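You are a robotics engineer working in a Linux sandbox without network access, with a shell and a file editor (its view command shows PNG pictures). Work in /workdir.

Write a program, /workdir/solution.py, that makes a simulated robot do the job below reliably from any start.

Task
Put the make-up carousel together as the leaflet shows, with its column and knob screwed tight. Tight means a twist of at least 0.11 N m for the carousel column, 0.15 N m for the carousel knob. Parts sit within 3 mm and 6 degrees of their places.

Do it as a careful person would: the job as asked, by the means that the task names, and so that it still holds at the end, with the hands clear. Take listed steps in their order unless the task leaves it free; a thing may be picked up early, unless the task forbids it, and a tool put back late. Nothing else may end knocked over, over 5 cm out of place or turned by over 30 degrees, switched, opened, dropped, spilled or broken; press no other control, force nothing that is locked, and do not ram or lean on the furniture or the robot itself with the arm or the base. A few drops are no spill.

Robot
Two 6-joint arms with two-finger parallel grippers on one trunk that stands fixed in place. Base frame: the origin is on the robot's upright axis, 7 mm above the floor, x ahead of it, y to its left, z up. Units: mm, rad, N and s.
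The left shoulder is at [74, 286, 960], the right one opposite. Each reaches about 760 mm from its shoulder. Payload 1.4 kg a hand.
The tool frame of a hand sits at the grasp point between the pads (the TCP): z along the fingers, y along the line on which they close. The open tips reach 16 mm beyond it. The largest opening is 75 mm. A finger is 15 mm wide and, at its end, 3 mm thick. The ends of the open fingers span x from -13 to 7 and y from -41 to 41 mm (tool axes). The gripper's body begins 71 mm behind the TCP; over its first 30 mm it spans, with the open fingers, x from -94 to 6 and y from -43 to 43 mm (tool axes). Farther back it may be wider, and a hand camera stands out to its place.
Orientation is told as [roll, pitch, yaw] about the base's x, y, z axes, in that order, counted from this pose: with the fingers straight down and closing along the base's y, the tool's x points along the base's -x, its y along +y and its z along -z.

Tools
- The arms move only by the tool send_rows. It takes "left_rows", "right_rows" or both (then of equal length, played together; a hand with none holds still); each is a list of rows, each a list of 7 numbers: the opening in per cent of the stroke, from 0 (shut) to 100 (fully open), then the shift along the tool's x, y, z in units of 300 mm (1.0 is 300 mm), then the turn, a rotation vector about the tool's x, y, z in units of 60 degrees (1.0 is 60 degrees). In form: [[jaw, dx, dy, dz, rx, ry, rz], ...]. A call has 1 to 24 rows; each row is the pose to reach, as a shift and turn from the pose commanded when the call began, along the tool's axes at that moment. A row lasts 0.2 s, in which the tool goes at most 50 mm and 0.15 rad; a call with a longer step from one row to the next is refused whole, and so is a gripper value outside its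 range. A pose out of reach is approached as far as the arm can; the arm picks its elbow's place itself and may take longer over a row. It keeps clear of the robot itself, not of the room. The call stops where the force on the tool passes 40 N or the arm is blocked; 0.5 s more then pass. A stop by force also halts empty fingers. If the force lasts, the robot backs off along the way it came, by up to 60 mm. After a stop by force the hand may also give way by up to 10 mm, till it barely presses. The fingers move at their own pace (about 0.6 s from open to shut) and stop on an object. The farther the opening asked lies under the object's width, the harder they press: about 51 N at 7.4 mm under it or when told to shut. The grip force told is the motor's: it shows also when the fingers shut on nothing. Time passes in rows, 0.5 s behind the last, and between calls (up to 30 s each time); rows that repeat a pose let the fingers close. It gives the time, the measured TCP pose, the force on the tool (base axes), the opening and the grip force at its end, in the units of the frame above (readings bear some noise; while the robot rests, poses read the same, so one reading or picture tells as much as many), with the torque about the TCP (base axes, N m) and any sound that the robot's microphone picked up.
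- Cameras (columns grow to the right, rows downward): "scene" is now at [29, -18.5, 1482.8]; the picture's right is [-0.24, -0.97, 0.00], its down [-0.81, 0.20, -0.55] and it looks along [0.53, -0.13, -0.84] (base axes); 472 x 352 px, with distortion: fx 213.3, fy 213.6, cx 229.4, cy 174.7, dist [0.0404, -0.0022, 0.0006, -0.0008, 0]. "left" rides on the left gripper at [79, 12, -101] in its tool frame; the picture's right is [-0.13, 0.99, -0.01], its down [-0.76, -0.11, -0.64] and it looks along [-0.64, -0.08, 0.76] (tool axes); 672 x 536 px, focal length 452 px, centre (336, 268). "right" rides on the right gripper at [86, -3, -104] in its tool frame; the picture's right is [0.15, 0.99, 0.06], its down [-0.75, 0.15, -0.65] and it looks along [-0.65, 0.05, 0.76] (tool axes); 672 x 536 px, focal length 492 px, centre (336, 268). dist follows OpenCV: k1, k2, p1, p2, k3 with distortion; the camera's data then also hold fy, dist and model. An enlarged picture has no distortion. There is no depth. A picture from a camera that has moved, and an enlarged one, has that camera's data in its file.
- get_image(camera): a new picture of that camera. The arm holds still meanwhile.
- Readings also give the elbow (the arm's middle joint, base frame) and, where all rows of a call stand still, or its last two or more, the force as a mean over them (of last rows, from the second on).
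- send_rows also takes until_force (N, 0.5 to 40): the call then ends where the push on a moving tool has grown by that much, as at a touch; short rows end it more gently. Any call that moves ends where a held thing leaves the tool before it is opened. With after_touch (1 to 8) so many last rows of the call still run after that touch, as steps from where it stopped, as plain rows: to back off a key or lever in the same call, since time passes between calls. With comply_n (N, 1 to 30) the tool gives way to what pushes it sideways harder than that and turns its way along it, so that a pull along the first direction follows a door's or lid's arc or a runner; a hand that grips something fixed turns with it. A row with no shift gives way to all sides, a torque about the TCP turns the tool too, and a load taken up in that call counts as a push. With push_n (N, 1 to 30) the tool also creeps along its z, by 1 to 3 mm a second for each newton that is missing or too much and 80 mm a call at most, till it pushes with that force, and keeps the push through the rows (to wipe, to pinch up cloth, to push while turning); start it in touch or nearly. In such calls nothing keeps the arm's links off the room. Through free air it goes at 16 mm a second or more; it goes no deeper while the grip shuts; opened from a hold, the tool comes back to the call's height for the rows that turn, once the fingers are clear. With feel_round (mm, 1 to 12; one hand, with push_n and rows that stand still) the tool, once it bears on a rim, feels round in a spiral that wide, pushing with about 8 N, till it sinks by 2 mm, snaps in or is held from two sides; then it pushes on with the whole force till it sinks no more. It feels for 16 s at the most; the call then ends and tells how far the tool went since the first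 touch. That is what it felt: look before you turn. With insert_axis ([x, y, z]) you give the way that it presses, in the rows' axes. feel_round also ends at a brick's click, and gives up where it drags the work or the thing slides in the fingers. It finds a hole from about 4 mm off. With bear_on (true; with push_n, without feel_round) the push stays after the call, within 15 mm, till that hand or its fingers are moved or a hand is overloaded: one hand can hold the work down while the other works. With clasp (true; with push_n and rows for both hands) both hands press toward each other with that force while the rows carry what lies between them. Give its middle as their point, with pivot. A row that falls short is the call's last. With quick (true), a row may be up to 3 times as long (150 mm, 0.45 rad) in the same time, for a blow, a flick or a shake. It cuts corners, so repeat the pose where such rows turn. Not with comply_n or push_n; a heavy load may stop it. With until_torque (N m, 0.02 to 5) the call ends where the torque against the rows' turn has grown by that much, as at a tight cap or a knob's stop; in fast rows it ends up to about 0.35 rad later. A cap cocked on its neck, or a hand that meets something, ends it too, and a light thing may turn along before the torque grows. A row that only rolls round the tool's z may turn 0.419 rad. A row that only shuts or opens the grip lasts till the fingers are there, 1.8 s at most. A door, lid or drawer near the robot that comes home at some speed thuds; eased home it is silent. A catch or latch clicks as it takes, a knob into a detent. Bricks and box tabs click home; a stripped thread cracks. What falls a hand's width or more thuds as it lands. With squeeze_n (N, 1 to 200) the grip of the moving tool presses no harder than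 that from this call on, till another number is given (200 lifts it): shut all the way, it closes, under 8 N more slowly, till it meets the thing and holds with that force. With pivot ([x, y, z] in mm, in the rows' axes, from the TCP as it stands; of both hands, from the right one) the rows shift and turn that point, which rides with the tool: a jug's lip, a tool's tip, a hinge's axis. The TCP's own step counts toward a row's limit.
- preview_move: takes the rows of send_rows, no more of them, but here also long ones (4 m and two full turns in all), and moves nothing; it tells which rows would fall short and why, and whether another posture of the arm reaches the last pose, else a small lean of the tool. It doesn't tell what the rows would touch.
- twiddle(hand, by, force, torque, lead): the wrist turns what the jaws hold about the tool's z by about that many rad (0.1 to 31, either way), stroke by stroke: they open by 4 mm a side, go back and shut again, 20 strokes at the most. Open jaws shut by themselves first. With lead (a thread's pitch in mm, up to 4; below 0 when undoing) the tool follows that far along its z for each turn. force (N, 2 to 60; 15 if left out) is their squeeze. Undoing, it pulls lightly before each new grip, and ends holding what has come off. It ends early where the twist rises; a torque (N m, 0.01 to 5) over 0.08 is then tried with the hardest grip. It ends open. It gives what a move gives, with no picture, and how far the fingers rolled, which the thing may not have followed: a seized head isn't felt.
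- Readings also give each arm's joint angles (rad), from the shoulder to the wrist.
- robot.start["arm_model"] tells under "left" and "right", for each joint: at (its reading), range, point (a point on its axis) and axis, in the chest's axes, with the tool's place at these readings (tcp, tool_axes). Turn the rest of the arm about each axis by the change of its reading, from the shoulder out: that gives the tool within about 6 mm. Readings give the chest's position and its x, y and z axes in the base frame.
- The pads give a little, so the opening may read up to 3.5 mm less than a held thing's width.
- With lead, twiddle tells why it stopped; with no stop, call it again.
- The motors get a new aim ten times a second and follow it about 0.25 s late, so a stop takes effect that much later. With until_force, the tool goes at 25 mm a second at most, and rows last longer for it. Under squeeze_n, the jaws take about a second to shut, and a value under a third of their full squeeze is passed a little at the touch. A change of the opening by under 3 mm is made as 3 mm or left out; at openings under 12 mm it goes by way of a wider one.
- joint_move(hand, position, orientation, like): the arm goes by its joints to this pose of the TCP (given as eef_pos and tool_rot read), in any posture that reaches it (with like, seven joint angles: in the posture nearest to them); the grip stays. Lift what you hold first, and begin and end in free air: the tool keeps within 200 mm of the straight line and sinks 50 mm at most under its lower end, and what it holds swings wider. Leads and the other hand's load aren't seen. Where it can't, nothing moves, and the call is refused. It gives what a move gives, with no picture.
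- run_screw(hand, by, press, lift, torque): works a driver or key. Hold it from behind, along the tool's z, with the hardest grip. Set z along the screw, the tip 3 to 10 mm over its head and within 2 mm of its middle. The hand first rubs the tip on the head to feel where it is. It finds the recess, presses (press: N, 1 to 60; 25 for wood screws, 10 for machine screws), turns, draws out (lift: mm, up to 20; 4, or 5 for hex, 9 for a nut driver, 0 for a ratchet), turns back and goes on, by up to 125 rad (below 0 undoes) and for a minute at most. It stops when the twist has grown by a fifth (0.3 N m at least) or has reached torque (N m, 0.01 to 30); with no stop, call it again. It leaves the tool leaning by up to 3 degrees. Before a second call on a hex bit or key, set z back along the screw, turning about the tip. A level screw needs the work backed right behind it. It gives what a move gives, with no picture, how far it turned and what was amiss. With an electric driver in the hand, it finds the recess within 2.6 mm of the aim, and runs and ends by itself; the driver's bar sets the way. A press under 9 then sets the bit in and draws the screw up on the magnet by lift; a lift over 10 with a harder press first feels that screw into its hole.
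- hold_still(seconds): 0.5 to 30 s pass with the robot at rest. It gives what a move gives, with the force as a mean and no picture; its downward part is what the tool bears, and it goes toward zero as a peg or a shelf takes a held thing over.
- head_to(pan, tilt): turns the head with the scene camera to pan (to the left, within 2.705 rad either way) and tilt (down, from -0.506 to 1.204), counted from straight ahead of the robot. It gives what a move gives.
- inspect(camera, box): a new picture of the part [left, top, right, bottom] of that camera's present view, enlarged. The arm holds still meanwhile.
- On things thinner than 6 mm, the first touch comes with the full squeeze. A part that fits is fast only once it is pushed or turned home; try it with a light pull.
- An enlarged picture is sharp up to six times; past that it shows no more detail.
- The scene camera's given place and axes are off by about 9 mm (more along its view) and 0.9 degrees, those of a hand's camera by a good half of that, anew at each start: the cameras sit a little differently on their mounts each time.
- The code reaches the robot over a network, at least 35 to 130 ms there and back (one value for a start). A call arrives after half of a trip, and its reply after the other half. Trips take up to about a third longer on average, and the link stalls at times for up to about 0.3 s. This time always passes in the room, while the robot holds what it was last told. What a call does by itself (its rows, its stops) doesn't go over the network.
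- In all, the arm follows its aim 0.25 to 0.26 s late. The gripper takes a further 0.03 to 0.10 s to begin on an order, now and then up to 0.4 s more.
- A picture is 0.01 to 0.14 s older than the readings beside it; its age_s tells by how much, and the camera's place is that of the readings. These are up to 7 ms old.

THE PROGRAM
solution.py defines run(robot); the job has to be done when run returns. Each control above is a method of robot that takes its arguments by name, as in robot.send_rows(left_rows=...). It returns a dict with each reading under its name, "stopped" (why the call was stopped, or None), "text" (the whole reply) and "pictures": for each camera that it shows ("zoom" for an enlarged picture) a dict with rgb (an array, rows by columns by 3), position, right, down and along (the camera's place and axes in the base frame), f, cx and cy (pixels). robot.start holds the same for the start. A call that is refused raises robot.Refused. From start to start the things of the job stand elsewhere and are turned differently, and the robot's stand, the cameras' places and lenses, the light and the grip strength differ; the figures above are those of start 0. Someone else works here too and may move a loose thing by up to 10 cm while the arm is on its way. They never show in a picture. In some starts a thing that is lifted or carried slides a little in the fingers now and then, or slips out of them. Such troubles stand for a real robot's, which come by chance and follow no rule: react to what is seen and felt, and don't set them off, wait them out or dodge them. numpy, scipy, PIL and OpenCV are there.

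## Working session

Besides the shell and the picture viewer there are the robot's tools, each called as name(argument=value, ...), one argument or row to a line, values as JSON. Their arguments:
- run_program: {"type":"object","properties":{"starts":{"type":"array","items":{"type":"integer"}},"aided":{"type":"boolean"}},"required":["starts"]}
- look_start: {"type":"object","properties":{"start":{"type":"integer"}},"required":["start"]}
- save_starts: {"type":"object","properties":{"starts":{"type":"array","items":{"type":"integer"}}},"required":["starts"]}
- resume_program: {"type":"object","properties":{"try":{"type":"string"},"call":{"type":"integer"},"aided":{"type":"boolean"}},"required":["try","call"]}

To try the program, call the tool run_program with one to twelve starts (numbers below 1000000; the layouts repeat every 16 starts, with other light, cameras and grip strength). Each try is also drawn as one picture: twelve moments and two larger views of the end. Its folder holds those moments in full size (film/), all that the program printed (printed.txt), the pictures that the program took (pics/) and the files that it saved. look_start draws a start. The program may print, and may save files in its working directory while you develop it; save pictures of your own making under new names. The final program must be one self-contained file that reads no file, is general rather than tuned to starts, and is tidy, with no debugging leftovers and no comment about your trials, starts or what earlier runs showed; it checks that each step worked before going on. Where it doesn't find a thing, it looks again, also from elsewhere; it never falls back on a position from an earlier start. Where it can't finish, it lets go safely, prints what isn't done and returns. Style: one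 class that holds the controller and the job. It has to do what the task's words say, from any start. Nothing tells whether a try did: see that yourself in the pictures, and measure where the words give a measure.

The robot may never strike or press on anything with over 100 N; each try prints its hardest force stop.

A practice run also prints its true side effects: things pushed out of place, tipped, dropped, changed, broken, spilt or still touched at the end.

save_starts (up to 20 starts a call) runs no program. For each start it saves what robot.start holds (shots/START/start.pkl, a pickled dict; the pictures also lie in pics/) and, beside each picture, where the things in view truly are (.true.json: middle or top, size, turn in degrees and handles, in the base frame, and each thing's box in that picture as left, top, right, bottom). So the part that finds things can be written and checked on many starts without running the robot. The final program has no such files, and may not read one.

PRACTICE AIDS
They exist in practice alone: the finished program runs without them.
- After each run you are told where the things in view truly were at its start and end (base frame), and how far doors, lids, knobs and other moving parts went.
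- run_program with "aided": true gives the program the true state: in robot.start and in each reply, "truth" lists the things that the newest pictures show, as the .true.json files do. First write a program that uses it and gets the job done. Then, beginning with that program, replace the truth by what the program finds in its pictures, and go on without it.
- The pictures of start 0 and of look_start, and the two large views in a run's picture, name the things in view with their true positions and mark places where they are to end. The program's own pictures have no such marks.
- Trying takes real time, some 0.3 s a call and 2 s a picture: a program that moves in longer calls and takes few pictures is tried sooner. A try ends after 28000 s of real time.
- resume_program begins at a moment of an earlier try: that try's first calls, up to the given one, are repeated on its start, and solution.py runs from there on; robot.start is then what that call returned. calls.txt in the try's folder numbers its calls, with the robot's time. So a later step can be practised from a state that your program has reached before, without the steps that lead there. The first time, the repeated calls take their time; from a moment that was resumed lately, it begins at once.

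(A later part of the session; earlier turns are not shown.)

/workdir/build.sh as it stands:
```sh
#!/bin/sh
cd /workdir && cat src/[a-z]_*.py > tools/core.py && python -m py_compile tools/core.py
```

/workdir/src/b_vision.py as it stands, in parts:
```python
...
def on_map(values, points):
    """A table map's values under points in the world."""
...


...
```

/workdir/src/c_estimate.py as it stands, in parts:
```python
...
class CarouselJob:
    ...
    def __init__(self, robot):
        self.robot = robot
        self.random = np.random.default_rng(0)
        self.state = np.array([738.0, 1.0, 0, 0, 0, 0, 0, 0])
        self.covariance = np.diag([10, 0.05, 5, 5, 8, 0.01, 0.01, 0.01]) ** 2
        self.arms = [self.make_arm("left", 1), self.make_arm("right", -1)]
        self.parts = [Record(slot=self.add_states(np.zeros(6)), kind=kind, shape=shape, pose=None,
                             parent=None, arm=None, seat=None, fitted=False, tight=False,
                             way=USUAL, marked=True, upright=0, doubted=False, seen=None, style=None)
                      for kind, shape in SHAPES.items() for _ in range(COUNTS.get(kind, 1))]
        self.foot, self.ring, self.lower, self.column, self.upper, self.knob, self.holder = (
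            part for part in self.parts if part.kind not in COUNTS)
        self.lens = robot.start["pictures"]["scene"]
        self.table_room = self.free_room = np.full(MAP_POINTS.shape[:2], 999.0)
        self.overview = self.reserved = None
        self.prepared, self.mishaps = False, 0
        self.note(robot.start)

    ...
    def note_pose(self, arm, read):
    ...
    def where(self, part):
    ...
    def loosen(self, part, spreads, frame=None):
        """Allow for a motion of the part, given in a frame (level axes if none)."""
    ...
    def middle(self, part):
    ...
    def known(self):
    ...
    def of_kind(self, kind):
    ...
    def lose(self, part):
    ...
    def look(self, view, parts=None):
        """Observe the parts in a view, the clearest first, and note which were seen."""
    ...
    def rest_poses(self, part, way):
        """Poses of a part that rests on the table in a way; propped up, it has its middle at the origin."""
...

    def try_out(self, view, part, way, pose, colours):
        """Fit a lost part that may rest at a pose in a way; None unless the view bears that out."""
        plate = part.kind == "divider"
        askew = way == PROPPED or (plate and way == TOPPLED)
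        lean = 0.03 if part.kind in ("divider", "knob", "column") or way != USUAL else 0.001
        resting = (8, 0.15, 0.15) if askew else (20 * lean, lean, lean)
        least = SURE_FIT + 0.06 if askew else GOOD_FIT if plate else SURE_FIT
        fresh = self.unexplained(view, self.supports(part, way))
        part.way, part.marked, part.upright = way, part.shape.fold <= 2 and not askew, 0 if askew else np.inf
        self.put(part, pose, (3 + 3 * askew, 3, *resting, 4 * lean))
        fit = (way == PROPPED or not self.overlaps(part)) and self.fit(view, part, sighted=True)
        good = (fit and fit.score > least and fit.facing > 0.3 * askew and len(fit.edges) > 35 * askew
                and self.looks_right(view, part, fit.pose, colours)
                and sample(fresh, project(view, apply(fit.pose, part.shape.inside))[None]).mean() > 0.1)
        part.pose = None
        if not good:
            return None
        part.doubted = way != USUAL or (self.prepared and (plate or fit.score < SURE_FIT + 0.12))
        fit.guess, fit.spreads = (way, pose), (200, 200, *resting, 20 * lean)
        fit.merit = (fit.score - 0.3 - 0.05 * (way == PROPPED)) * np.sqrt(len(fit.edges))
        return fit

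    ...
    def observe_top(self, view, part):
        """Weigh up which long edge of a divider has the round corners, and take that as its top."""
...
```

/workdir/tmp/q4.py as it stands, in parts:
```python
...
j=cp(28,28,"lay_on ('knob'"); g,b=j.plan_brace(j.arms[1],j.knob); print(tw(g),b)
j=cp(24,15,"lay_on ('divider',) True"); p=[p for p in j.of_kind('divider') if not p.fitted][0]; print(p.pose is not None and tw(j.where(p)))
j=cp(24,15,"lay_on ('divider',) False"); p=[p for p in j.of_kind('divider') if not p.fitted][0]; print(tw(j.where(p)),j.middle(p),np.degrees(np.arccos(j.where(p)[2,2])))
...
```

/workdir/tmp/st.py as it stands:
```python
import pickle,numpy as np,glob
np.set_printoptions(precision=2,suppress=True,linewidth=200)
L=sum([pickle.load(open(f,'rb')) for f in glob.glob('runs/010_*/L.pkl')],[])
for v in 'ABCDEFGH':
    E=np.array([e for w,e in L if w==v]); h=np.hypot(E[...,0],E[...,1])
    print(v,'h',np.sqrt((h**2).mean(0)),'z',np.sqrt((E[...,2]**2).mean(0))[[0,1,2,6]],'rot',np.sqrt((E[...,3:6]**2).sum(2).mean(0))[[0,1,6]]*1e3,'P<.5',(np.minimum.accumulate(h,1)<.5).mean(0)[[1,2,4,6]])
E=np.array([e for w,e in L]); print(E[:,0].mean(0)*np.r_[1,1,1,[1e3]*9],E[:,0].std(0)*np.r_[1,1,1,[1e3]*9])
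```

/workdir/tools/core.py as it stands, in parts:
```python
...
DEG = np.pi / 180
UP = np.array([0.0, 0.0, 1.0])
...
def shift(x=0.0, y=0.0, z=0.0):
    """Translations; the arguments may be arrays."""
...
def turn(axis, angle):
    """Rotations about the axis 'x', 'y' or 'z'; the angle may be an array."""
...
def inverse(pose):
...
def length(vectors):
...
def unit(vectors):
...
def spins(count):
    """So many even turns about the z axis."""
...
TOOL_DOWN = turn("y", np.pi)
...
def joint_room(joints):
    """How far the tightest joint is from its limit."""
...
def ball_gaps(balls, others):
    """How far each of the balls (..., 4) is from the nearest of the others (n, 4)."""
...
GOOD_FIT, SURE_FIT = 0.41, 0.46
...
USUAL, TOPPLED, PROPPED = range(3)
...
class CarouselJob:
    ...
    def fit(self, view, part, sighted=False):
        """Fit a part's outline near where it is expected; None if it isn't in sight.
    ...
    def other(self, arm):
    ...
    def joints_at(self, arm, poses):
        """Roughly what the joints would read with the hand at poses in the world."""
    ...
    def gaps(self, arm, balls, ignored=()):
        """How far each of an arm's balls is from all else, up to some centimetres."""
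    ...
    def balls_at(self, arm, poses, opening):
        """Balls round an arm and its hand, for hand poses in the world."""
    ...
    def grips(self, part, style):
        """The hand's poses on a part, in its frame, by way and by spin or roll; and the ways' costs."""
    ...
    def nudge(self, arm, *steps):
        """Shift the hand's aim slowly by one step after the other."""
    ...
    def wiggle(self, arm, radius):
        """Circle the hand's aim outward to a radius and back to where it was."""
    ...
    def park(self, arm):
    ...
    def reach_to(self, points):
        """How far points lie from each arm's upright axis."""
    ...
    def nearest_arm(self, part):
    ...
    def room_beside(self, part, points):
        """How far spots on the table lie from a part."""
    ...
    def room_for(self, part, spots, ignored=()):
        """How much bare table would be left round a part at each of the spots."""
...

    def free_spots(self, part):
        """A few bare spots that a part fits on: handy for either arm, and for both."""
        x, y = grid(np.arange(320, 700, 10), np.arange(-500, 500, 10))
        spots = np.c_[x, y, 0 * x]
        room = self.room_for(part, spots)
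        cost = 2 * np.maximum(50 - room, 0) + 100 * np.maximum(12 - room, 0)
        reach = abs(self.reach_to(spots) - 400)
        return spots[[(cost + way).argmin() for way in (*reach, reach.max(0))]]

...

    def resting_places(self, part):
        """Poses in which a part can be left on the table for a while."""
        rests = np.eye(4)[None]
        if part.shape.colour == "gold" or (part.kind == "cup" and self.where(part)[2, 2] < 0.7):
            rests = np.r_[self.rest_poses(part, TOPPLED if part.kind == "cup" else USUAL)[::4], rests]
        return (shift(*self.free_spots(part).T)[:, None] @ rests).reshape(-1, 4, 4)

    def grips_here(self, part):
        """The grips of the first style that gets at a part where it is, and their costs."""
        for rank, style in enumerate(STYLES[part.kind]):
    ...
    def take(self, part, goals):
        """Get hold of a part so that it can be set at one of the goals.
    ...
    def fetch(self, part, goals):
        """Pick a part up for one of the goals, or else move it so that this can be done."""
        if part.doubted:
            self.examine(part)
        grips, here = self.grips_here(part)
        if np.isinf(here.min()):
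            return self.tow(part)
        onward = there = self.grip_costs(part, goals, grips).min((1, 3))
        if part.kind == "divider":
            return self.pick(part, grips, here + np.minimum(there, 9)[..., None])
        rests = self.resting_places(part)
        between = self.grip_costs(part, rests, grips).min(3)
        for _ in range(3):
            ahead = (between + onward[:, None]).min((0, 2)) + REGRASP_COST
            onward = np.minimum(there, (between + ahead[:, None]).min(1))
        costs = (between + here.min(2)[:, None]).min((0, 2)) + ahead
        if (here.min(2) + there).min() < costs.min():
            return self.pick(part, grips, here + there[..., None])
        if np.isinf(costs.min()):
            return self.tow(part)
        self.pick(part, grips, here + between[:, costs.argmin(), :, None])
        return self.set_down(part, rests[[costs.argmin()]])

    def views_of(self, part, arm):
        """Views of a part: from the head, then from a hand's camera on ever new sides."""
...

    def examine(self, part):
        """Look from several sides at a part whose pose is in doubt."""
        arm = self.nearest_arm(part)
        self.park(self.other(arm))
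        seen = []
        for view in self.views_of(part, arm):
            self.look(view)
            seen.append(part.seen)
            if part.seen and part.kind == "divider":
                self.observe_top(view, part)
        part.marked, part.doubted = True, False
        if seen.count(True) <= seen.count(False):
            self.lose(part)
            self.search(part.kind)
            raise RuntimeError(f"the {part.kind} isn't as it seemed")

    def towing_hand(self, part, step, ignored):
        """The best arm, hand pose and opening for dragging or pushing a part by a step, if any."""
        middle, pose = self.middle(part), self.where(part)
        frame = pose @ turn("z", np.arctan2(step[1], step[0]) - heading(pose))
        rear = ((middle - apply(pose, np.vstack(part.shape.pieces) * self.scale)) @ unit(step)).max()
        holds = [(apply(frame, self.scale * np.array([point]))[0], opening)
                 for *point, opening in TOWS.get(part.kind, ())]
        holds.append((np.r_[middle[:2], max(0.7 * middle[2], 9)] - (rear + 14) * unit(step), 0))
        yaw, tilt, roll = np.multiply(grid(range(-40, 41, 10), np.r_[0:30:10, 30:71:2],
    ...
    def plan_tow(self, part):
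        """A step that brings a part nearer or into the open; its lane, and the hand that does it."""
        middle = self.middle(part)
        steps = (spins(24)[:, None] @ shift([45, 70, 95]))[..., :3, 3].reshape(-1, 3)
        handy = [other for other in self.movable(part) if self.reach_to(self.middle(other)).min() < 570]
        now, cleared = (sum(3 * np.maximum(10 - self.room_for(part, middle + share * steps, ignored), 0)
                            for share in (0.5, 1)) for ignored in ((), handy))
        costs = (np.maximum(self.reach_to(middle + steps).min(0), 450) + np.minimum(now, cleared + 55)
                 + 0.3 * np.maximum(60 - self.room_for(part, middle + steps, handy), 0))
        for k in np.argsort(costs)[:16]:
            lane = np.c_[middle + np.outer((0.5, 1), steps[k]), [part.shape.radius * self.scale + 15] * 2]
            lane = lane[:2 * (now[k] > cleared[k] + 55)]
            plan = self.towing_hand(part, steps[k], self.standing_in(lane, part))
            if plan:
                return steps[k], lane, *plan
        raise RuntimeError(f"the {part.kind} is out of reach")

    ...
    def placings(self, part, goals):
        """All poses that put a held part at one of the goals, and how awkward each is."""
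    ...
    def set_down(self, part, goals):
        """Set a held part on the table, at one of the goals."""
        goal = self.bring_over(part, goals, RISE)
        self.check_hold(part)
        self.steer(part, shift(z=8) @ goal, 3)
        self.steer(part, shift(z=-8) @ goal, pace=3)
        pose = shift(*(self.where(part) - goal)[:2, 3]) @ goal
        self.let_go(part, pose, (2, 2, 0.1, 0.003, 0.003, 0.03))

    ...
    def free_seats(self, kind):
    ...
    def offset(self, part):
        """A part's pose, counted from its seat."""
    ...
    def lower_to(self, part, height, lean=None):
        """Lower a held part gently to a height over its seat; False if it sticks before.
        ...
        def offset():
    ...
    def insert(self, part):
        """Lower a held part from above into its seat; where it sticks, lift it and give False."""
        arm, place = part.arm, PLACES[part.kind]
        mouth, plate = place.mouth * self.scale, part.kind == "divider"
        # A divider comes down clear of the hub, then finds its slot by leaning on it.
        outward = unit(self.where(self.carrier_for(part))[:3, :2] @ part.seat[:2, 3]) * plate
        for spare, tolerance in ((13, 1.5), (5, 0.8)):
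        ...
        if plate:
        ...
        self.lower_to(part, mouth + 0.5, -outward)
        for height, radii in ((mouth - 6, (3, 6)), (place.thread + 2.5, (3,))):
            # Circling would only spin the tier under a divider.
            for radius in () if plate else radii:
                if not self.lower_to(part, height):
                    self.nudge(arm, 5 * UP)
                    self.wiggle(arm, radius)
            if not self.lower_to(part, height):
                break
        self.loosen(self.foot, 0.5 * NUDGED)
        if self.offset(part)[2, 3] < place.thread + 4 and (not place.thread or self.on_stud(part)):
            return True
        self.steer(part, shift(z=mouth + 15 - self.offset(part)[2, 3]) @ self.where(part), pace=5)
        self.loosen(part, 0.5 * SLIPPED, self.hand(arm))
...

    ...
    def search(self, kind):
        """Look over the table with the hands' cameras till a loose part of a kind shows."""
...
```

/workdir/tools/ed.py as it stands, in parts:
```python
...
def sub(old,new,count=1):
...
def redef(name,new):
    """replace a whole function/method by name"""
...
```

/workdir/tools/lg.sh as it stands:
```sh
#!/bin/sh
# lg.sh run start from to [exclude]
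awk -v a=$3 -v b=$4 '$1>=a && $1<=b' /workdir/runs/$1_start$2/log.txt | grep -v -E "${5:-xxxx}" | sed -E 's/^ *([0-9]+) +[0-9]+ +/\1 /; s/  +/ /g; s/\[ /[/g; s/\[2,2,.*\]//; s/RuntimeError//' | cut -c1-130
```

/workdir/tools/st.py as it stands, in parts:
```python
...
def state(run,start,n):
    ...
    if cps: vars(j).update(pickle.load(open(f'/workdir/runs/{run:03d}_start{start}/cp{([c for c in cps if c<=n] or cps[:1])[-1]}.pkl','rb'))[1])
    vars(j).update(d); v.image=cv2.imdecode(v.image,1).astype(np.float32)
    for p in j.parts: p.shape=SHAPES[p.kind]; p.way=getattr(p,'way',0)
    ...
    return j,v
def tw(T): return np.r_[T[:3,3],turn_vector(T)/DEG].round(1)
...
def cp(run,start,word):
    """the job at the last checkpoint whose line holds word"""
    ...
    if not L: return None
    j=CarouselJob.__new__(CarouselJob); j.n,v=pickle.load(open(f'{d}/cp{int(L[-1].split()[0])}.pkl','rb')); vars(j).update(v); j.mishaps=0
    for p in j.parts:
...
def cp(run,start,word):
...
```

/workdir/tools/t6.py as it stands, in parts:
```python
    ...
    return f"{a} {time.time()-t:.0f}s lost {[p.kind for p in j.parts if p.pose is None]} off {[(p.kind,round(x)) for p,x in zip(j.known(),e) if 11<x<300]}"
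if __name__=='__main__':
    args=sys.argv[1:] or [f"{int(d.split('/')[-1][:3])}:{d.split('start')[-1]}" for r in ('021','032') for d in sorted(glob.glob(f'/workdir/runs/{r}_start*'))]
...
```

```bash
cd /workdir && tools/lg.sh 038 1012 500 530 'jaw' | cut -c1-110; python tools/ins.py 38 column knob | cut -c1-120; grep -n "^STYLES" -B32 -A22 src/a_geometry.py | cut -c1-135; grep -n "^def lean_costs" -A22 src/a_geometry.py
```

```text
500 look l 0.9 col56(2.3,0d)
500 pick column view #2
500 reach_for left column [-2.2 -2.2 70.6] 44.69
502 look l 0.6 col56(1.5,0d) cup82 cup66
504 settled 0 [-0.7 0.5 0.5] 0.1d lag [1. 1. -2.] room 0.40
505 look l 0.4 col52 cup73 cup61
507 settled 1 [-0.2 0.9 -0.2] 0.4d lag [1. 0. -3.] room 0.40
509 lift [0.4 -0. -3.3]
510 lift [0.7 -0.1 -0.4]
511 lift [-0.5 0.1 -1.8]
512 look l 0.8 col*55(1.5,1d) cup82 cup67
513 look H col*67
513 bring_over column #1 39.66
514 insert column
515 look l 0.8 low75 div62 div64 div61 div61 col*64 upp70
516 look H col*?69 low70
519 settled 2 [0.3 0. -2.2] 0.4d lag [1. -3. 3.] room 0.54
520 look l 0.6 low67 div59 div68 div60 div63 col*59 upp68
521 look H col*?72 low74
522 settled 0 [-0.5 -0.3 -0.3] 0.1d lag [2. -2. 3.] room 0.56
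528 lowered 12.2 False [1.8 -0.1 12.3 0.2 -1.3] [-1. 3. -8.]
530 lowered 5.7 False [4.5 2.2 10.9 0.7 -2.4] [-3. 3. -19.]
col 1005 r tilt   20 reach 399 J [ 0.4  1.4  1.1 -0.2] calls 6 wig 0  [ 0.3 -0.4 4.5 0.2 -0.1 -0. ]
col 1012 l tilt   20 reach 508 J [ 0.8  0.8  1.2 -0.2] calls 18 wig 2  [16.5 9.4 8.5 2.4 -4.6 -0. ]
col 1012 l tilt   21 reach 506 J [ 0.8  0.9  1.1 -0.2] calls 6 wig 0  [ 0.3 -0.6 5.6 -0.2 0.1 -0.2]
col 1014 l tilt   21 reach 517 J [0.8 0.7 1.2 0. ] calls 16 wig 0  [-0.5 0.8 3.9 0.3 0.3 -0.5]
col 1017 r tilt   30 reach 371 J [ 0.3  1.7  0.9 -0.5] calls 12 wig 0  [ 0.2 -0.5 4.6 -0. -0.1 -0. ]
col 1018 r tilt   10 reach 460 J [ 0.7  1.   1.3 -0.2] calls 9 wig 0  [-0.3 0.2 4.4 0.1 -0. 0.4]
col 1019 l tilt   84 reach 550 J [ 0.7  1.8 -0.8 -0.9] calls 9 wig 0  [ 1.5 -0.8 6.4 -0.9 -1.4 0.4]
col 1022 l tilt  -10 reach 409 J [ 0.6  1.2  1.3 -0.2] calls 10 wig 0  [ 0.8 -0.7 4.6 0.2 -0.2 -0.3]
col 1056 r tilt   20 reach 421 J [ 0.6  1.2  1.2 -0.3] calls 6 wig 0  [-0.3 -0.8 6.2 -0.1 -0. -0. ]
col 1061 l tilt  -10 reach 436 J [0.6 1.2 1.3 0.2] calls 11 wig 0  [ 0.3 0.1 3.9 0.3 0.2 -0.2]
col 1079 r tilt   21 reach 465 J [0.7 1.  1.2 0.2] calls 7 wig 0  [-0.4 -0.3 5.2 0.1 -0.4 -0.3]
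kno 1005 r tilt   20 reach 396 J [ 0.4  1.2  1.3 -0.1] calls 8 wig 0  [-0.4 0.5 8.3 0.2 0.3 -0.1]
kno 1012 r tilt   20 reach 477 J [ 0.7  0.8  1.3 -0. ] calls 9 wig 0  [ 0.1 0.1 7.5 -0.2 0.1 -0.2]
kno 1014 r tilt   20 reach 449 J [0.6 0.9 1.3 0. ] calls 5 wig 0  [0.1 0.1 8.4 0.2 0.1 0. ]
kno 1017 r tilt   20 reach 369 J [ 0.2  1.4  1.2 -0.2] calls 20 wig 2  [-0.2 2.3 9. 1.7 0.4 -0.4]
kno 1018 r tilt   20 reach 457 J [ 0.5  1.   1.2 -0.2] calls 9 wig 0  [-0.1 -0.4 7.4 -0.1 0.2 -0.1]
kno 1019 r tilt   90 reach 503 J [ 0.6  1.8 -0.8  1.1] calls 18 wig 1  [ 0.9 -0.1 7.9 0.3 -0.3 -0.1]
kno 1022 r tilt   30 reach 517 J [ 0.7  0.8  1.1 -0.2] calls 22 wig 2  [-1.3 -1.3 8.4 -0.3 1.5 0.4]
kno 1056 r tilt   20 reach 419 J [ 0.5  1.1  1.3 -0. ] calls 7 wig 0  [-0.7 -0.4 8.1 -0.1 0.1 -0.1]
kno 1061 r tilt   30 reach 512 J [ 0.7  0.8  1.2 -0.1] calls 13 wig 0  [ 0.7 0.7 7.9 -0. 0.3 0.2]
kno 1079 l tilt   90 reach 545 J [ 0.7  1.6 -0.7  1.1] calls 8 wig 0  [ 1.4 0.5 8.5 0.3 -0.6 -0.5]
504-}
505-
506-
507-def make_style(contacts, width, opening, squeeze, pad=(-1.5, 10), fold=24, steepest=(-30, 50),
508-               costs=0, rolls=(0,)):
509-    """A style of gripping a part.
510-
511-    The pad's point (tool x and z) comes to one of the contacts, whose y axis is
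512-    the line of closing, turned in fold ways round the part. The hand may lean
513-    about that line within the steepest tilts, in degrees. The costs rank the
514-    contacts. With a roll, the hand comes askew to a plate and swings it into line.
515-    """
516-    tilts = np.arange(steepest[0], steepest[1] + 1, 10) * DEG
517-    return Record(contacts=np.reshape(contacts, (-1, 1, 4, 4)), costs=np.reshape(costs, (-1, 1)),
518-                  width=width, opening=opening, squeeze=squeeze, spins=spins(fold),
519-                  rolls=turn("x", np.radians(rolls)),
520-                  hands=TOOL_DOWN @ turn("y", -tilts) @ shift(-pad[0], 0, -pad[1]))
521-
522-
523-# Grips on a divider: over its top edge, over another edge, or from edge to edge.
524-OVER_TOP = [make_style(shift([0, -20, 20], 0, 38), 3, 12.5, 20, fold=2, costs=(0, 0.6, 0.6)),
525-            make_style(shift([0, -26, 26], 0, 43), 3, 9, 20, fold=2, costs=(0, 0.6, 0.6)),
526-            make_style(shift([0, -20, 20], 0, 41), 3, 25, 20, fold=2, costs=(0, 0.6, 0.6),
527-                       rolls=(0, -33, 33))]
528-OVER_SIDE = make_style([shift(z=25) @ turn("y", angle * DEG) @ shift([-15, 0, 15], 0, half - 9)
529-                        for angle, half in ((90, 35), (180, 25))], 3, 15, 20, fold=2)
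530-OVER_SIDE_ASKEW = Record(**{**vars(OVER_SIDE), "opening": 25, "rolls": OVER_TOP[-1].rolls})
531-EDGE_TO_EDGE = make_style(shift([0, -12, 12], 0, 25)[:, None] @ turn("x", 90 * DEG) @ spins(2), 50, 62,
532-                          15, pad=(4.9, 15.5), fold=2, steepest=(0, 50), costs=(0, 0, 1, 1, 1, 1))
533-
534-
535-# For each part, the styles of gripping it in the order in which they are tried.
536:STYLES = {
537-    "foot": [make_style(shift(z=30), 16, 40, 30)],
538-    "ring": [make_style(shift(z=7), 48, 66, 12, pad=(1.5, 12.5), steepest=(-10, 50))],
539-    "lower tier": [make_style(shift(z=18) @ turn("z", 90 * DEG), 54, 70, 30, fold=6)],
540-    "divider": [*OVER_TOP, OVER_SIDE, OVER_SIDE_ASKEW, EDGE_TO_EDGE],
541-    "column": [make_style(shift(z=[24, 45, 64, 81]), 27, 46, 40, pad=(0, 9), steepest=(-130, 140),
542-                         costs=(0.1, 0, 0, 0.3))],
543-    "upper tier": [make_style(spins(24)[4:9, None] @ shift(0, 72.5, 14) @ spins(2), 3, 18, 40,
544-                             pad=(0, 10), fold=3)],
545-    "knob": [make_style(shift(z=30), 27, 46, 40, pad=(0, 9), steepest=(-130, 140))],
546-    "cup": [make_style(shift(z=45), 40, 58, 8, steepest=(-130, 140))],
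547-}
548-# Where the fingertips can drag a part along its x axis, and how far they open to get there.
549-TOWS = {
550-    "ring": [(0, 0, 13, 0)],
551-    "lower tier": [(60, 0, 14, 0)],
552-    "upper tier": [(x, y, 12, 0) for x in (36, 48) for y in (-16, 0, 16)],
553-    "column": [(0, 0, 12, 62), (0, 0, 6, 42), (0, 0, 98, 18)],
554-    "knob": [(0, 0, 23, 62), (0, 0, 32, 36), (0, 0, 5, 33), (0, 0, 13, 25)],
555-    "cup": [(0, 0, 30, 74), (0, 0, 50, 60), (0, 0, 10, 60)],
556-}
284:def lean_costs(hands):
285-    """How awkward hand poses are for leaning, above all along their line of closing."""
286-    return 1 + hands[..., 2, 2] + 4 * hands[..., 2, 1] ** 2
287-
288-
289-def sight_costs(hands):
290-    """How badly hand poses show what is under the fingertips.
291-
292-    An upright hand's own camera sees it aslant, and a level hand leaves it to the head's view.
293-    """
294-    tilts = np.degrees(np.arctan2(-hands[..., 2, 0], -hands[..., 2, 2]))
295-    return np.interp(tilts, (-35, -10, 25, 50, 65, 75), (24, 0, 0, 24, 24, 16))
296-
297-
298-def ball_gaps(balls, others):
299-    """How far each of the balls (..., 4) is from the nearest of the others (n, 4)."""
300-    apart = (cdist(balls[..., :3].reshape(-1, 3), others[:, :3]) - others[:, 3]).min(1)
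301-    return apart.reshape(balls.shape[:-1]) - balls[..., 3]
302-
303-
304-def move_balls(pose, balls):
305-    centres = apply(pose, balls[:, :3])
306-    return np.concatenate([centres, np.broadcast_to(balls[:, 3:], centres.shape[:-1] + (1,))], -1)
```

```bash
cd /workdir && cat > tmp/h1.py <<'E'
import glob,re
for d in sorted(glob.glob('/workdir/runs/03[278]_start*')):
    L=open(d+'/log.txt').read().split('\n')
    for i,l in enumerate(L):
        m=re.search(r'\d +insert +(\w\w\w)',l)
        if not m: continue
        out=[]
        for q in L[i+1:i+40]:
            if 'lowered' in q:
                v=[float(x) for x in re.search(r'\[(.*?)\]',q).group(1).split()]; s='%s(%.1f,%.1f,%.0f)'%(q.split()[4][0],*v[:3])
                if not out or out[-1]!=s: out.append(s)
            if 'wiggle' in q: out.append('W')
            if 'offset insert' in q: break
        if 'W' in out: print(d.split('start')[-1],m.group(1),' '.join(out))
E
python tmp/h1.py | cut -c1-170; cat > tmp/h2.py <<'E'
import sys; sys.path.insert(0,'/workdir/tools')
from st import *
j,v=state(38,1019,497); j.mishaps=0; p=j.column; a=p.arm
R=j.resting_places(p); g,c=j.placings(p,R); c=c.reshape(len(R),-1).min(1)
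for r,x in zip(R,c):
    if r[2,2]>.9: print(r[:2,3],x)
print(tw(inverse(p.pose)))
for r in R[R[:,2,2]>.9][1:2]:
    H=shift(z=3)@r@p.style.spins@inverse(p.pose)
    for h in H:
        room=joint_room(j.joints_at(a,h))
        if room>0: print(round(room,2),j.gaps(a,j.balls_at(a,h,47)).min().round(1),joint_room(j.joints_at(a,shift(z=59)@h)).round(2),j.gaps(a,j.balls_at(a,shift(z=59)@h,75)).min().round(1))
E
python tmp/h2.py
```

```text
62 kno T(0.2,-0.5,13) F(0.6,-0.2,9) W F(2.6,0.7,9) W F(3.0,0.6,8)
65 kno T(-0.7,0.0,13) F(0.1,-1.0,9) W T(1.4,-1.6,9) T(2.0,-1.7,8)
66 kno T(0.1,0.8,10) F(1.7,0.5,8) W T(2.7,1.8,7)
72 kno T(-0.1,0.6,15) F(-0.1,1.0,13) W F(1.3,5.1,13) W T(1.7,4.3,8)
73 kno T(0.5,0.3,15) F(1.5,1.3,10) W F(3.0,0.4,9) W F(4.6,0.2,9)
73 kno T(0.2,-0.9,14) F(0.9,0.1,10) W F(2.3,0.4,9) W T(3.5,-0.3,8)
73 kno T(0.8,-0.7,13) F(1.2,-0.2,9) W F(1.9,-0.2,8) W T(3.0,1.4,8)
75 col F(1.2,-2.2,14) F(4.0,-6.9,14) W F(7.6,-10.8,13) W F(11.7,-13.9,12)
75 col T(-0.3,-0.2,12) F(1.3,-0.5,9) W T(-0.3,-0.2,3)
75 kno F(0.7,1.5,18) F(3.3,4.1,18) W F(6.4,6.2,19) W F(10.7,12.8,20)
75 kno T(-2.4,-1.2,12) F(-0.1,-5.8,17) W F(3.3,-9.5,16) W F(6.7,-6.4,16)
75 kno T(0.7,1.6,15) F(1.2,1.4,10) W F(3.0,1.8,10) W F(4.3,1.5,10)
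75 cup F(1.2,-1.0,15) F(5.5,-3.1,14) W F(8.6,-6.9,13) W F(12.4,-12.7,10)
75 cup F(1.7,-3.4,13) F(4.0,-5.5,9) W T(1.8,-4.6,-1)
1027 kno T(0.1,0.6,12) F(1.3,0.1,9) W F(1.9,0.2,8) W F(3.0,-0.5,8)
1031 kno T(-0.7,0.1,13) F(1.5,-2.2,11) W T(0.4,-0.4,8)
1012 col F(1.8,-0.1,12) F(4.5,2.2,11) W F(9.5,5.1,10) W F(16.5,9.4,8)
1017 kno T(0.7,-0.1,14) F(0.4,1.0,9) W F(-0.6,1.3,9) W F(-0.2,2.3,9)
1019 kno T(-0.1,0.1,14) F(1.8,2.0,12) W T(0.9,-0.1,8)
1022 kno T(0.1,-0.2,12) F(-0.0,-0.2,9) W F(-0.8,-0.8,9) W F(-1.3,-1.3,8)
[480. 190.] inf
[ 620. -480.] inf
[570. 170.] inf
[ 0.3  0.2 39.6 -0.6 44.   0.2]
```

```bash
cd /workdir && grep -n "^PLACES" -A10 src/a_geometry.py | cut -c1-130; for k in knob column; do grep -h -A1 "check_seat *$k .* [1-9][.0-9]* *$" runs/03[278]_start*/log.txt | grep "offset sits" | sed 's/.*\[//' | awk '{printf "%s ", $3}'; echo; done; grep -h -A1 "check_seat *knob .* 0 *$" runs/03[278]_start*/log.txt | grep "offset sits" | sed 's/.*\[//' | awk '{printf "%s ", $3}'; cat tools/tq.sh; tools/tq.sh 038 | head -24 | cut -c1-150
```

```text
496:PLACES = {
497-    "ring": Record(on="foot", seats=shift(z=[14]), mouth=34, thread=0),
498-    "lower tier": Record(on="foot", seats=shift(z=[24.5]) @ turn("z", SIDEWAYS), mouth=23, thread=0),
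499-    "divider": Record(on="lower tier", seats=SLOTS, mouth=24, thread=0),
500-    "column": Record(on="lower tier", seats=shift(z=[36]), mouth=12, thread=5),
501-    "upper tier": Record(on="lower tier", seats=shift(z=120) @ spins(12)[[1, 3]], mouth=24, thread=0),
502-    "knob": Record(on="lower tier", seats=shift(z=[130]), mouth=14, thread=6),
503-    "cup": Record(on="upper tier", seats=SEATS, mouth=9, thread=0),
504-}
505-
506-
9.6 7.4 9.8 7.1 7.4 6.2 8.3 8.7 8.9 7.5 7.8 6.5 7.4 7. 7.3 9.5 6.7 7.5 8.7 7.3 7.5 
3.9 5.2 5.4 5.5 5.6 6.2 5.9 5. 7.5 6.7 4.8 5.2 5.8 5.6 5.3 5.4 5.9 5.6 5.6 4.7 5.8 5.9 5.8 5. 6.6 4.6 5.7 5.4 5.3 
#!/bin/sh
# last twist readings of each run_down
for d in /workdir/runs/$1_start*; do awk -v s=${d##*start} '/run_down/{k=$5;on=1;t=""} on&&$3=="sweep"{t=$5} on&&/check_seat/{o=o" "k":"t;on=0} END{printf "%s%s | ",s,o}' $d/log.txt; done; echo
1005 column:0.82 knob:0.51 | 1010 | 1012 column:0.84 knob:0.46 | 1014 column:0.82 knob:0.48 | 1017 column:0.53 knob:0.6 | 1018 column:0.73 knob:0.44 |
```

```bash
cd /workdir && cat > tmp/h3.py <<'E'
import sys; sys.path.insert(0,'/workdir/tools')
from st import *
ims=[]
for run,s,word,kind in ((38,1079,"'upper tier'",'knob'),(38,1019,"'upper tier'",'knob'),(38,1019,"'divider'",'column'),(38,1039,"'divider'",'column')):
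    j=cp(run,s,word); p=j.of_kind(kind)[0]; S=j.free_spots(p)
    print(s,kind,j.middle(p)[:2].round(),[(x[:2].tolist(),int(r),j.reach_to(x).round().tolist()) for x,r in zip(S,j.room_for(p,S))])
    x,y=np.meshgrid(np.arange(800,300,-3),np.arange(450,-650,-3),indexing='ij'); P=np.c_[x.ravel(),y.ravel(),0*x.ravel()]
    room=j.room_for(p,P); reach=j.reach_to(P)
    im=np.zeros((len(P),3)); im[:,1]=np.where(room>12,100+2*room.clip(0,50),60*(room>-max(p.shape.radius,p.shape.height/2)*j.scale+1)); im[(abs(reach-500)<2).any(0)]=(0,0,255)
    for q in S: im[length(P-q)<8]=255
    ims.append(im.reshape(*x.shape,3))
cv2.imwrite('tmp/a.png',np.vstack([np.hstack(ims[:2]),np.hstack(ims[2:])]).astype(np.uint8))
E
python tmp/h3.py
```

```text
1079 knob [487. 128.] [([500, 120], 46, [475.0, 608.0]), ([460, -240], 31, [672.0, 404.0]), ([510, 100], 48, [492.0, 602.0])]
1019 knob [ 472. -477.] [([470, 200], 44, [422.0, 647.0]), ([460, -390], 32, [798.0, 410.0]), ([480, 190], 52, [434.0, 645.0])]
1019 column [753. -47.] [([480, 190], 15, [434.0, 645.0]), ([570, -480], 14, [932.0, 541.0]), ([570, 170], 49, [526.0, 694.0])]
1039 column [ 492. -473.] [([500, 180], 54, [456.0, 651.0]), ([520, -480], 14, [906.0, 494.0]), ([510, 10], 14, [535.0, 546.0])]
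```

View /workdir/tmp/a.png

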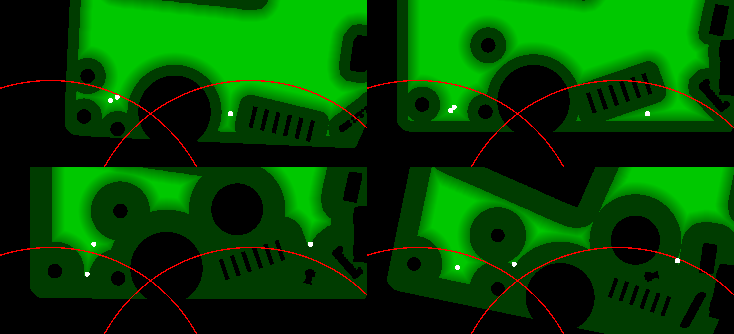

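```bash
cd /workdir && python - <<'E'
import sys; sys.path.insert(0,'tools')
from ed import *
sub('mouth=14, thread=6)','mouth=14, thread=7.5)')
sub('''        for height, radii in ((mouth - 6, (3, 6)), (place.thread + 2.5, (3,))):
            # Circling would only spin the tier under a divider.
            for radius in () if plate else radii:
                if not self.lower_to(part, height):
                    self.nudge(arm, 5 * UP)
                    self.wiggle(arm, radius)
            if not self.lower_to(part, height):
                break
''','''        # Circling would only spin the tier under a divider.
        for radius in (0,) if plate else (0, 3, 6):
            if radius:
                self.nudge(arm, 7 * UP)
                self.wiggle(arm, radius)
            if self.lower_to(part, mouth - 6):
                self.lower_to(part, place.thread + 2.5)
            *aside, height = self.offset(part)[:3, 3]
            if height < place.thread + 3 or np.hypot(*aside) > (3.5 if place.thread else 8):
                break
''')
redef('room_for','''
    def room_for(self, part, spots, ignored=(), standing=False):
        """How much bare table would be left round a part at each of the spots."""
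        room = np.min([on_map(self.table_room, spots), on_map(self.free_room, spots),
                       ball_gaps(np.c_[spots[:, :2], 0 * spots[:, :2]], self.reserved)]
                      + [self.room_beside(other, spots) for other in self.known()
                         if other not in (part, *ignored)], 0)
        return room - max(part.shape.radius, part.shape.height / (4 if standing else 2)) * self.scale
''')
sub('def free_spots(self, part):','def free_spots(self, part, standing=False):')
sub('room = self.room_for(part, spots)\n','room = self.room_for(part, spots, (), standing)\n')
redef('resting_places','''
    def resting_places(self, part):
        """Poses in which a part can be left on the table for a while."""
        places = shift(*self.free_spots(part).T)
        if part.shape.colour == "gold" or (part.kind == "cup" and self.where(part)[2, 2] < 0.7):
            lying = places[:, None] @ self.rest_poses(part, TOPPLED if part.kind == "cup" else USUAL)[::4]
            places = np.r_[places, shift(*self.free_spots(part, True).T), lying.reshape(-1, 4, 4)]
        return places
''')
sub('''        return self.set_down(part, rests[[costs.argmin()]])''','''        return self.set_down(part, rests[ahead < ahead[costs.argmin()] + 0.5])''')
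sub('''        """Set a held part on the table, at one of the goals."""
''','''        """Set a held part on the table, at one of the goals or a little short of it."""
        for _ in range(2):
            if np.isinf(self.placings(part, goals)[1].min()):
                goals = shift(*10 * unit(part.arm.base[:2, 3] - goals[:, :2, 3]).T) @ goals
''')
redef('examine','''
    def examine(self, part):
        """Look from several sides at a part whose pose is in doubt; it may even lie on a foreign thing."""
        arm = self.nearest_arm(part)
        self.park(self.other(arm))
        if part.kind != "divider" and self.doubts(part):
            self.loosen(part, (15, 15, 12, 0.08, 0.08, 0.05))
        seen = []
        for view in self.views_of(part, arm):
            self.look(view)
            seen.append(part.seen)
            if part.seen and part.kind == "divider":
                self.observe_top(view, part)
        part.marked, part.doubted = True, False
        if seen.count(True) <= seen.count(False) + 2 * (part.way == PROPPED):
            self.distrust(part)
            raise RuntimeError(f"the {part.kind} isn't as it seemed")

    def distrust(self, part):
        """Give up the place of a part that may have been mistaken, and search anew."""
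        self.mistakes.append((part.kind, self.middle(part)))
        self.lose(part)
        self.search(part.kind)
''')
sub('''        raise RuntimeError(f"the {part.kind} is out of reach")''','''        self.distrust(part)
        raise RuntimeError(f"the {part.kind} is out of reach")''')
sub('''        self.prepared, self.mishaps = False, 0
''','''        self.prepared, self.mishaps, self.mistakes = False, 0, []
''')
sub('''    def try_out(self, view, part, way, pose, colours):''','''    def doubts(self, part):
        """How often such a part was thought to be where this one is, to no avail."""
        return sum(kind == part.kind and length(point - self.middle(part)) < 25 for kind, point in self.mistakes)

    def try_out(self, view, part, way, pose, colours):''')
sub('''        part.pose = None
        if not good:
            return None
        part.doubted = way != USUAL or (self.prepared and (plate or fit.score < SURE_FIT + 0.12))''','''        doubts, part.pose = self.doubts(part), None
        if not good:
            return None
        part.doubted = way != USUAL or doubts > 0 or (self.prepared and (plate or fit.score < SURE_FIT + 0.12))''')
sub('''* np.sqrt(len(fit.edges))
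        return fit''','''* np.sqrt(len(fit.edges)) / (1 + 9 * doubts)
        return fit''')
E
./build.sh; sed -i "s/    vars(j).update(d); v.image/    j.mistakes=[]; vars(j).update(d); v.image/; s/vars(j).update(v); j.mishaps=0/j.mistakes=[]; vars(j).update(v); j.mishaps=0/" tools/st.py
cat > tmp/h4.py <<'E'
"""what fetch plans for column/knob at recorded checkpoints"""
import sys; sys.path.insert(0,'/workdir/tools')
from st import *
from multiprocessing import Pool
class Done(Exception): pass
def one(a):
    run,s,word,kind=a; j=cp(run,s,word)
    if not j: return ''
    p=j.of_kind(kind)[0]
    if p.pose is None or p.fitted: return ''
    for arm in j.arms:
        arm.read=arm.aim=shift(170,560*arm.side,1000)@turn('z',65*DEG*arm.side)@TOOL_DOWN; j.note_pose(arm,arm.read)
    out=[]; goals=j.where(j.lower)@j.free_seats(kind)
    def pick(part,grips,costs):
        side,way,spin=np.unravel_index(costs.argmin(),costs.shape); g=grips.poses[way,spin]
        part.arm,part.pose,part.style=j.arms[side],inverse(g),grips.style; out.append('lr'[side])
    def set_down(part,G):
        g,c=j.placings(part,G)
        if np.isinf(c.min()): out.append('INF'); raise Done
        g=g[c.argmin()]; out.append('%s%d/%d'%('U' if g[2,2]>.9 else 'L',length(g[:2,3]-part.arm.base[:2,3]),j.room_for(part,g[None,:3,3],(),True)[0])); part.arm=None; part.pose=g
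    def tow(part):
        out.append('tow'); part.pose=shift(*j.plan_tow(part)[0])@part.pose
    j.pick,j.set_down,j.tow=pick,set_down,tow
    try:
        j.take(p,goals); g,c=j.placings(p,goals); h=g[c.argmin()]@inverse(p.pose); out.append('t%d'%np.degrees(np.arctan2(-h[2,0],-h[2,2])))
    except Done: pass
    except Exception as e: out.append(repr(e)[:30])
    return f'{s}{kind[0]} '+' '.join(out)+' | '
if __name__=='__main__':
    A=[(int(d.split('/')[-1][:3]),int(d.split('start')[-1]),w,k) for r in sys.argv[1:] for d in sorted(glob.glob(f'/workdir/runs/0{r}_start*')) for w,k in (("'divider',) True",'column'),("'upper tier',) True",'knob'))]
    for r in Pool(2).imap(one,A): print(r,end='',flush=True)
E
timeout 570 python tmp/h4.py 38 37
```

```text
1005c l U444/50 r t19 | 1005k l L396/22 l U438/49 r t19 | 1012c l U431/74 l t19 | 1012k l L398/39 r U443/54 r t19 | 1014c r L500/32 r U601/49 l t19 | 1014k l L420/52 r U403/42 r t19 | 1017c r U531/51 r t19 | 1017k l L411/59 l U400/54 r t19 | 1018c r L436/-6 l U461/76 l t19 | 1018k tow l U377/28 r t19 | 1019c tow tow r L552/-13 r U410/25 r t19 | 1019k r t89 | 1022c l L383/79 l U400/93 l t-9 | 1022k l L511/24 r U411/33 r t29 | 1039c r U442/31 r t-9 | 1056c r U456/55 r t19 | 1056k tow r U442/59 r t19 | 1061c l L382/33 l U400/86 l t-9 | 1061k tow l U400/100 l t20 | 1079c r L514/30 r U463/40 r t20 | 1079k l L465/34 l t90 | 1000c r U342/50 r t19 | 1000k tow r U509/54 r t19 | 1003c tow r L583/2 l L442/-2 r U402/29 r t19 | 1008c r U453/53 r t19 | 1009c r U372/61 r t19 | 1015c l t89 | 1027c tow l U400/49 l t20 | 1027k r U420/58 r t19 | 1031c r U483/46 r t19 | 1031k l L461/37 l t89 | 1060c r L450/31 r U443/45 r t19 | 1060k l L407/40 r U434/54 r t20 | 1064c r U344/52 r t19 | 1064k tow r U516/54 r t19 | 1076c r U443/44 r t19 | 1076k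 l L397/58 l L545/19 l U400/77 l t20 | 
```

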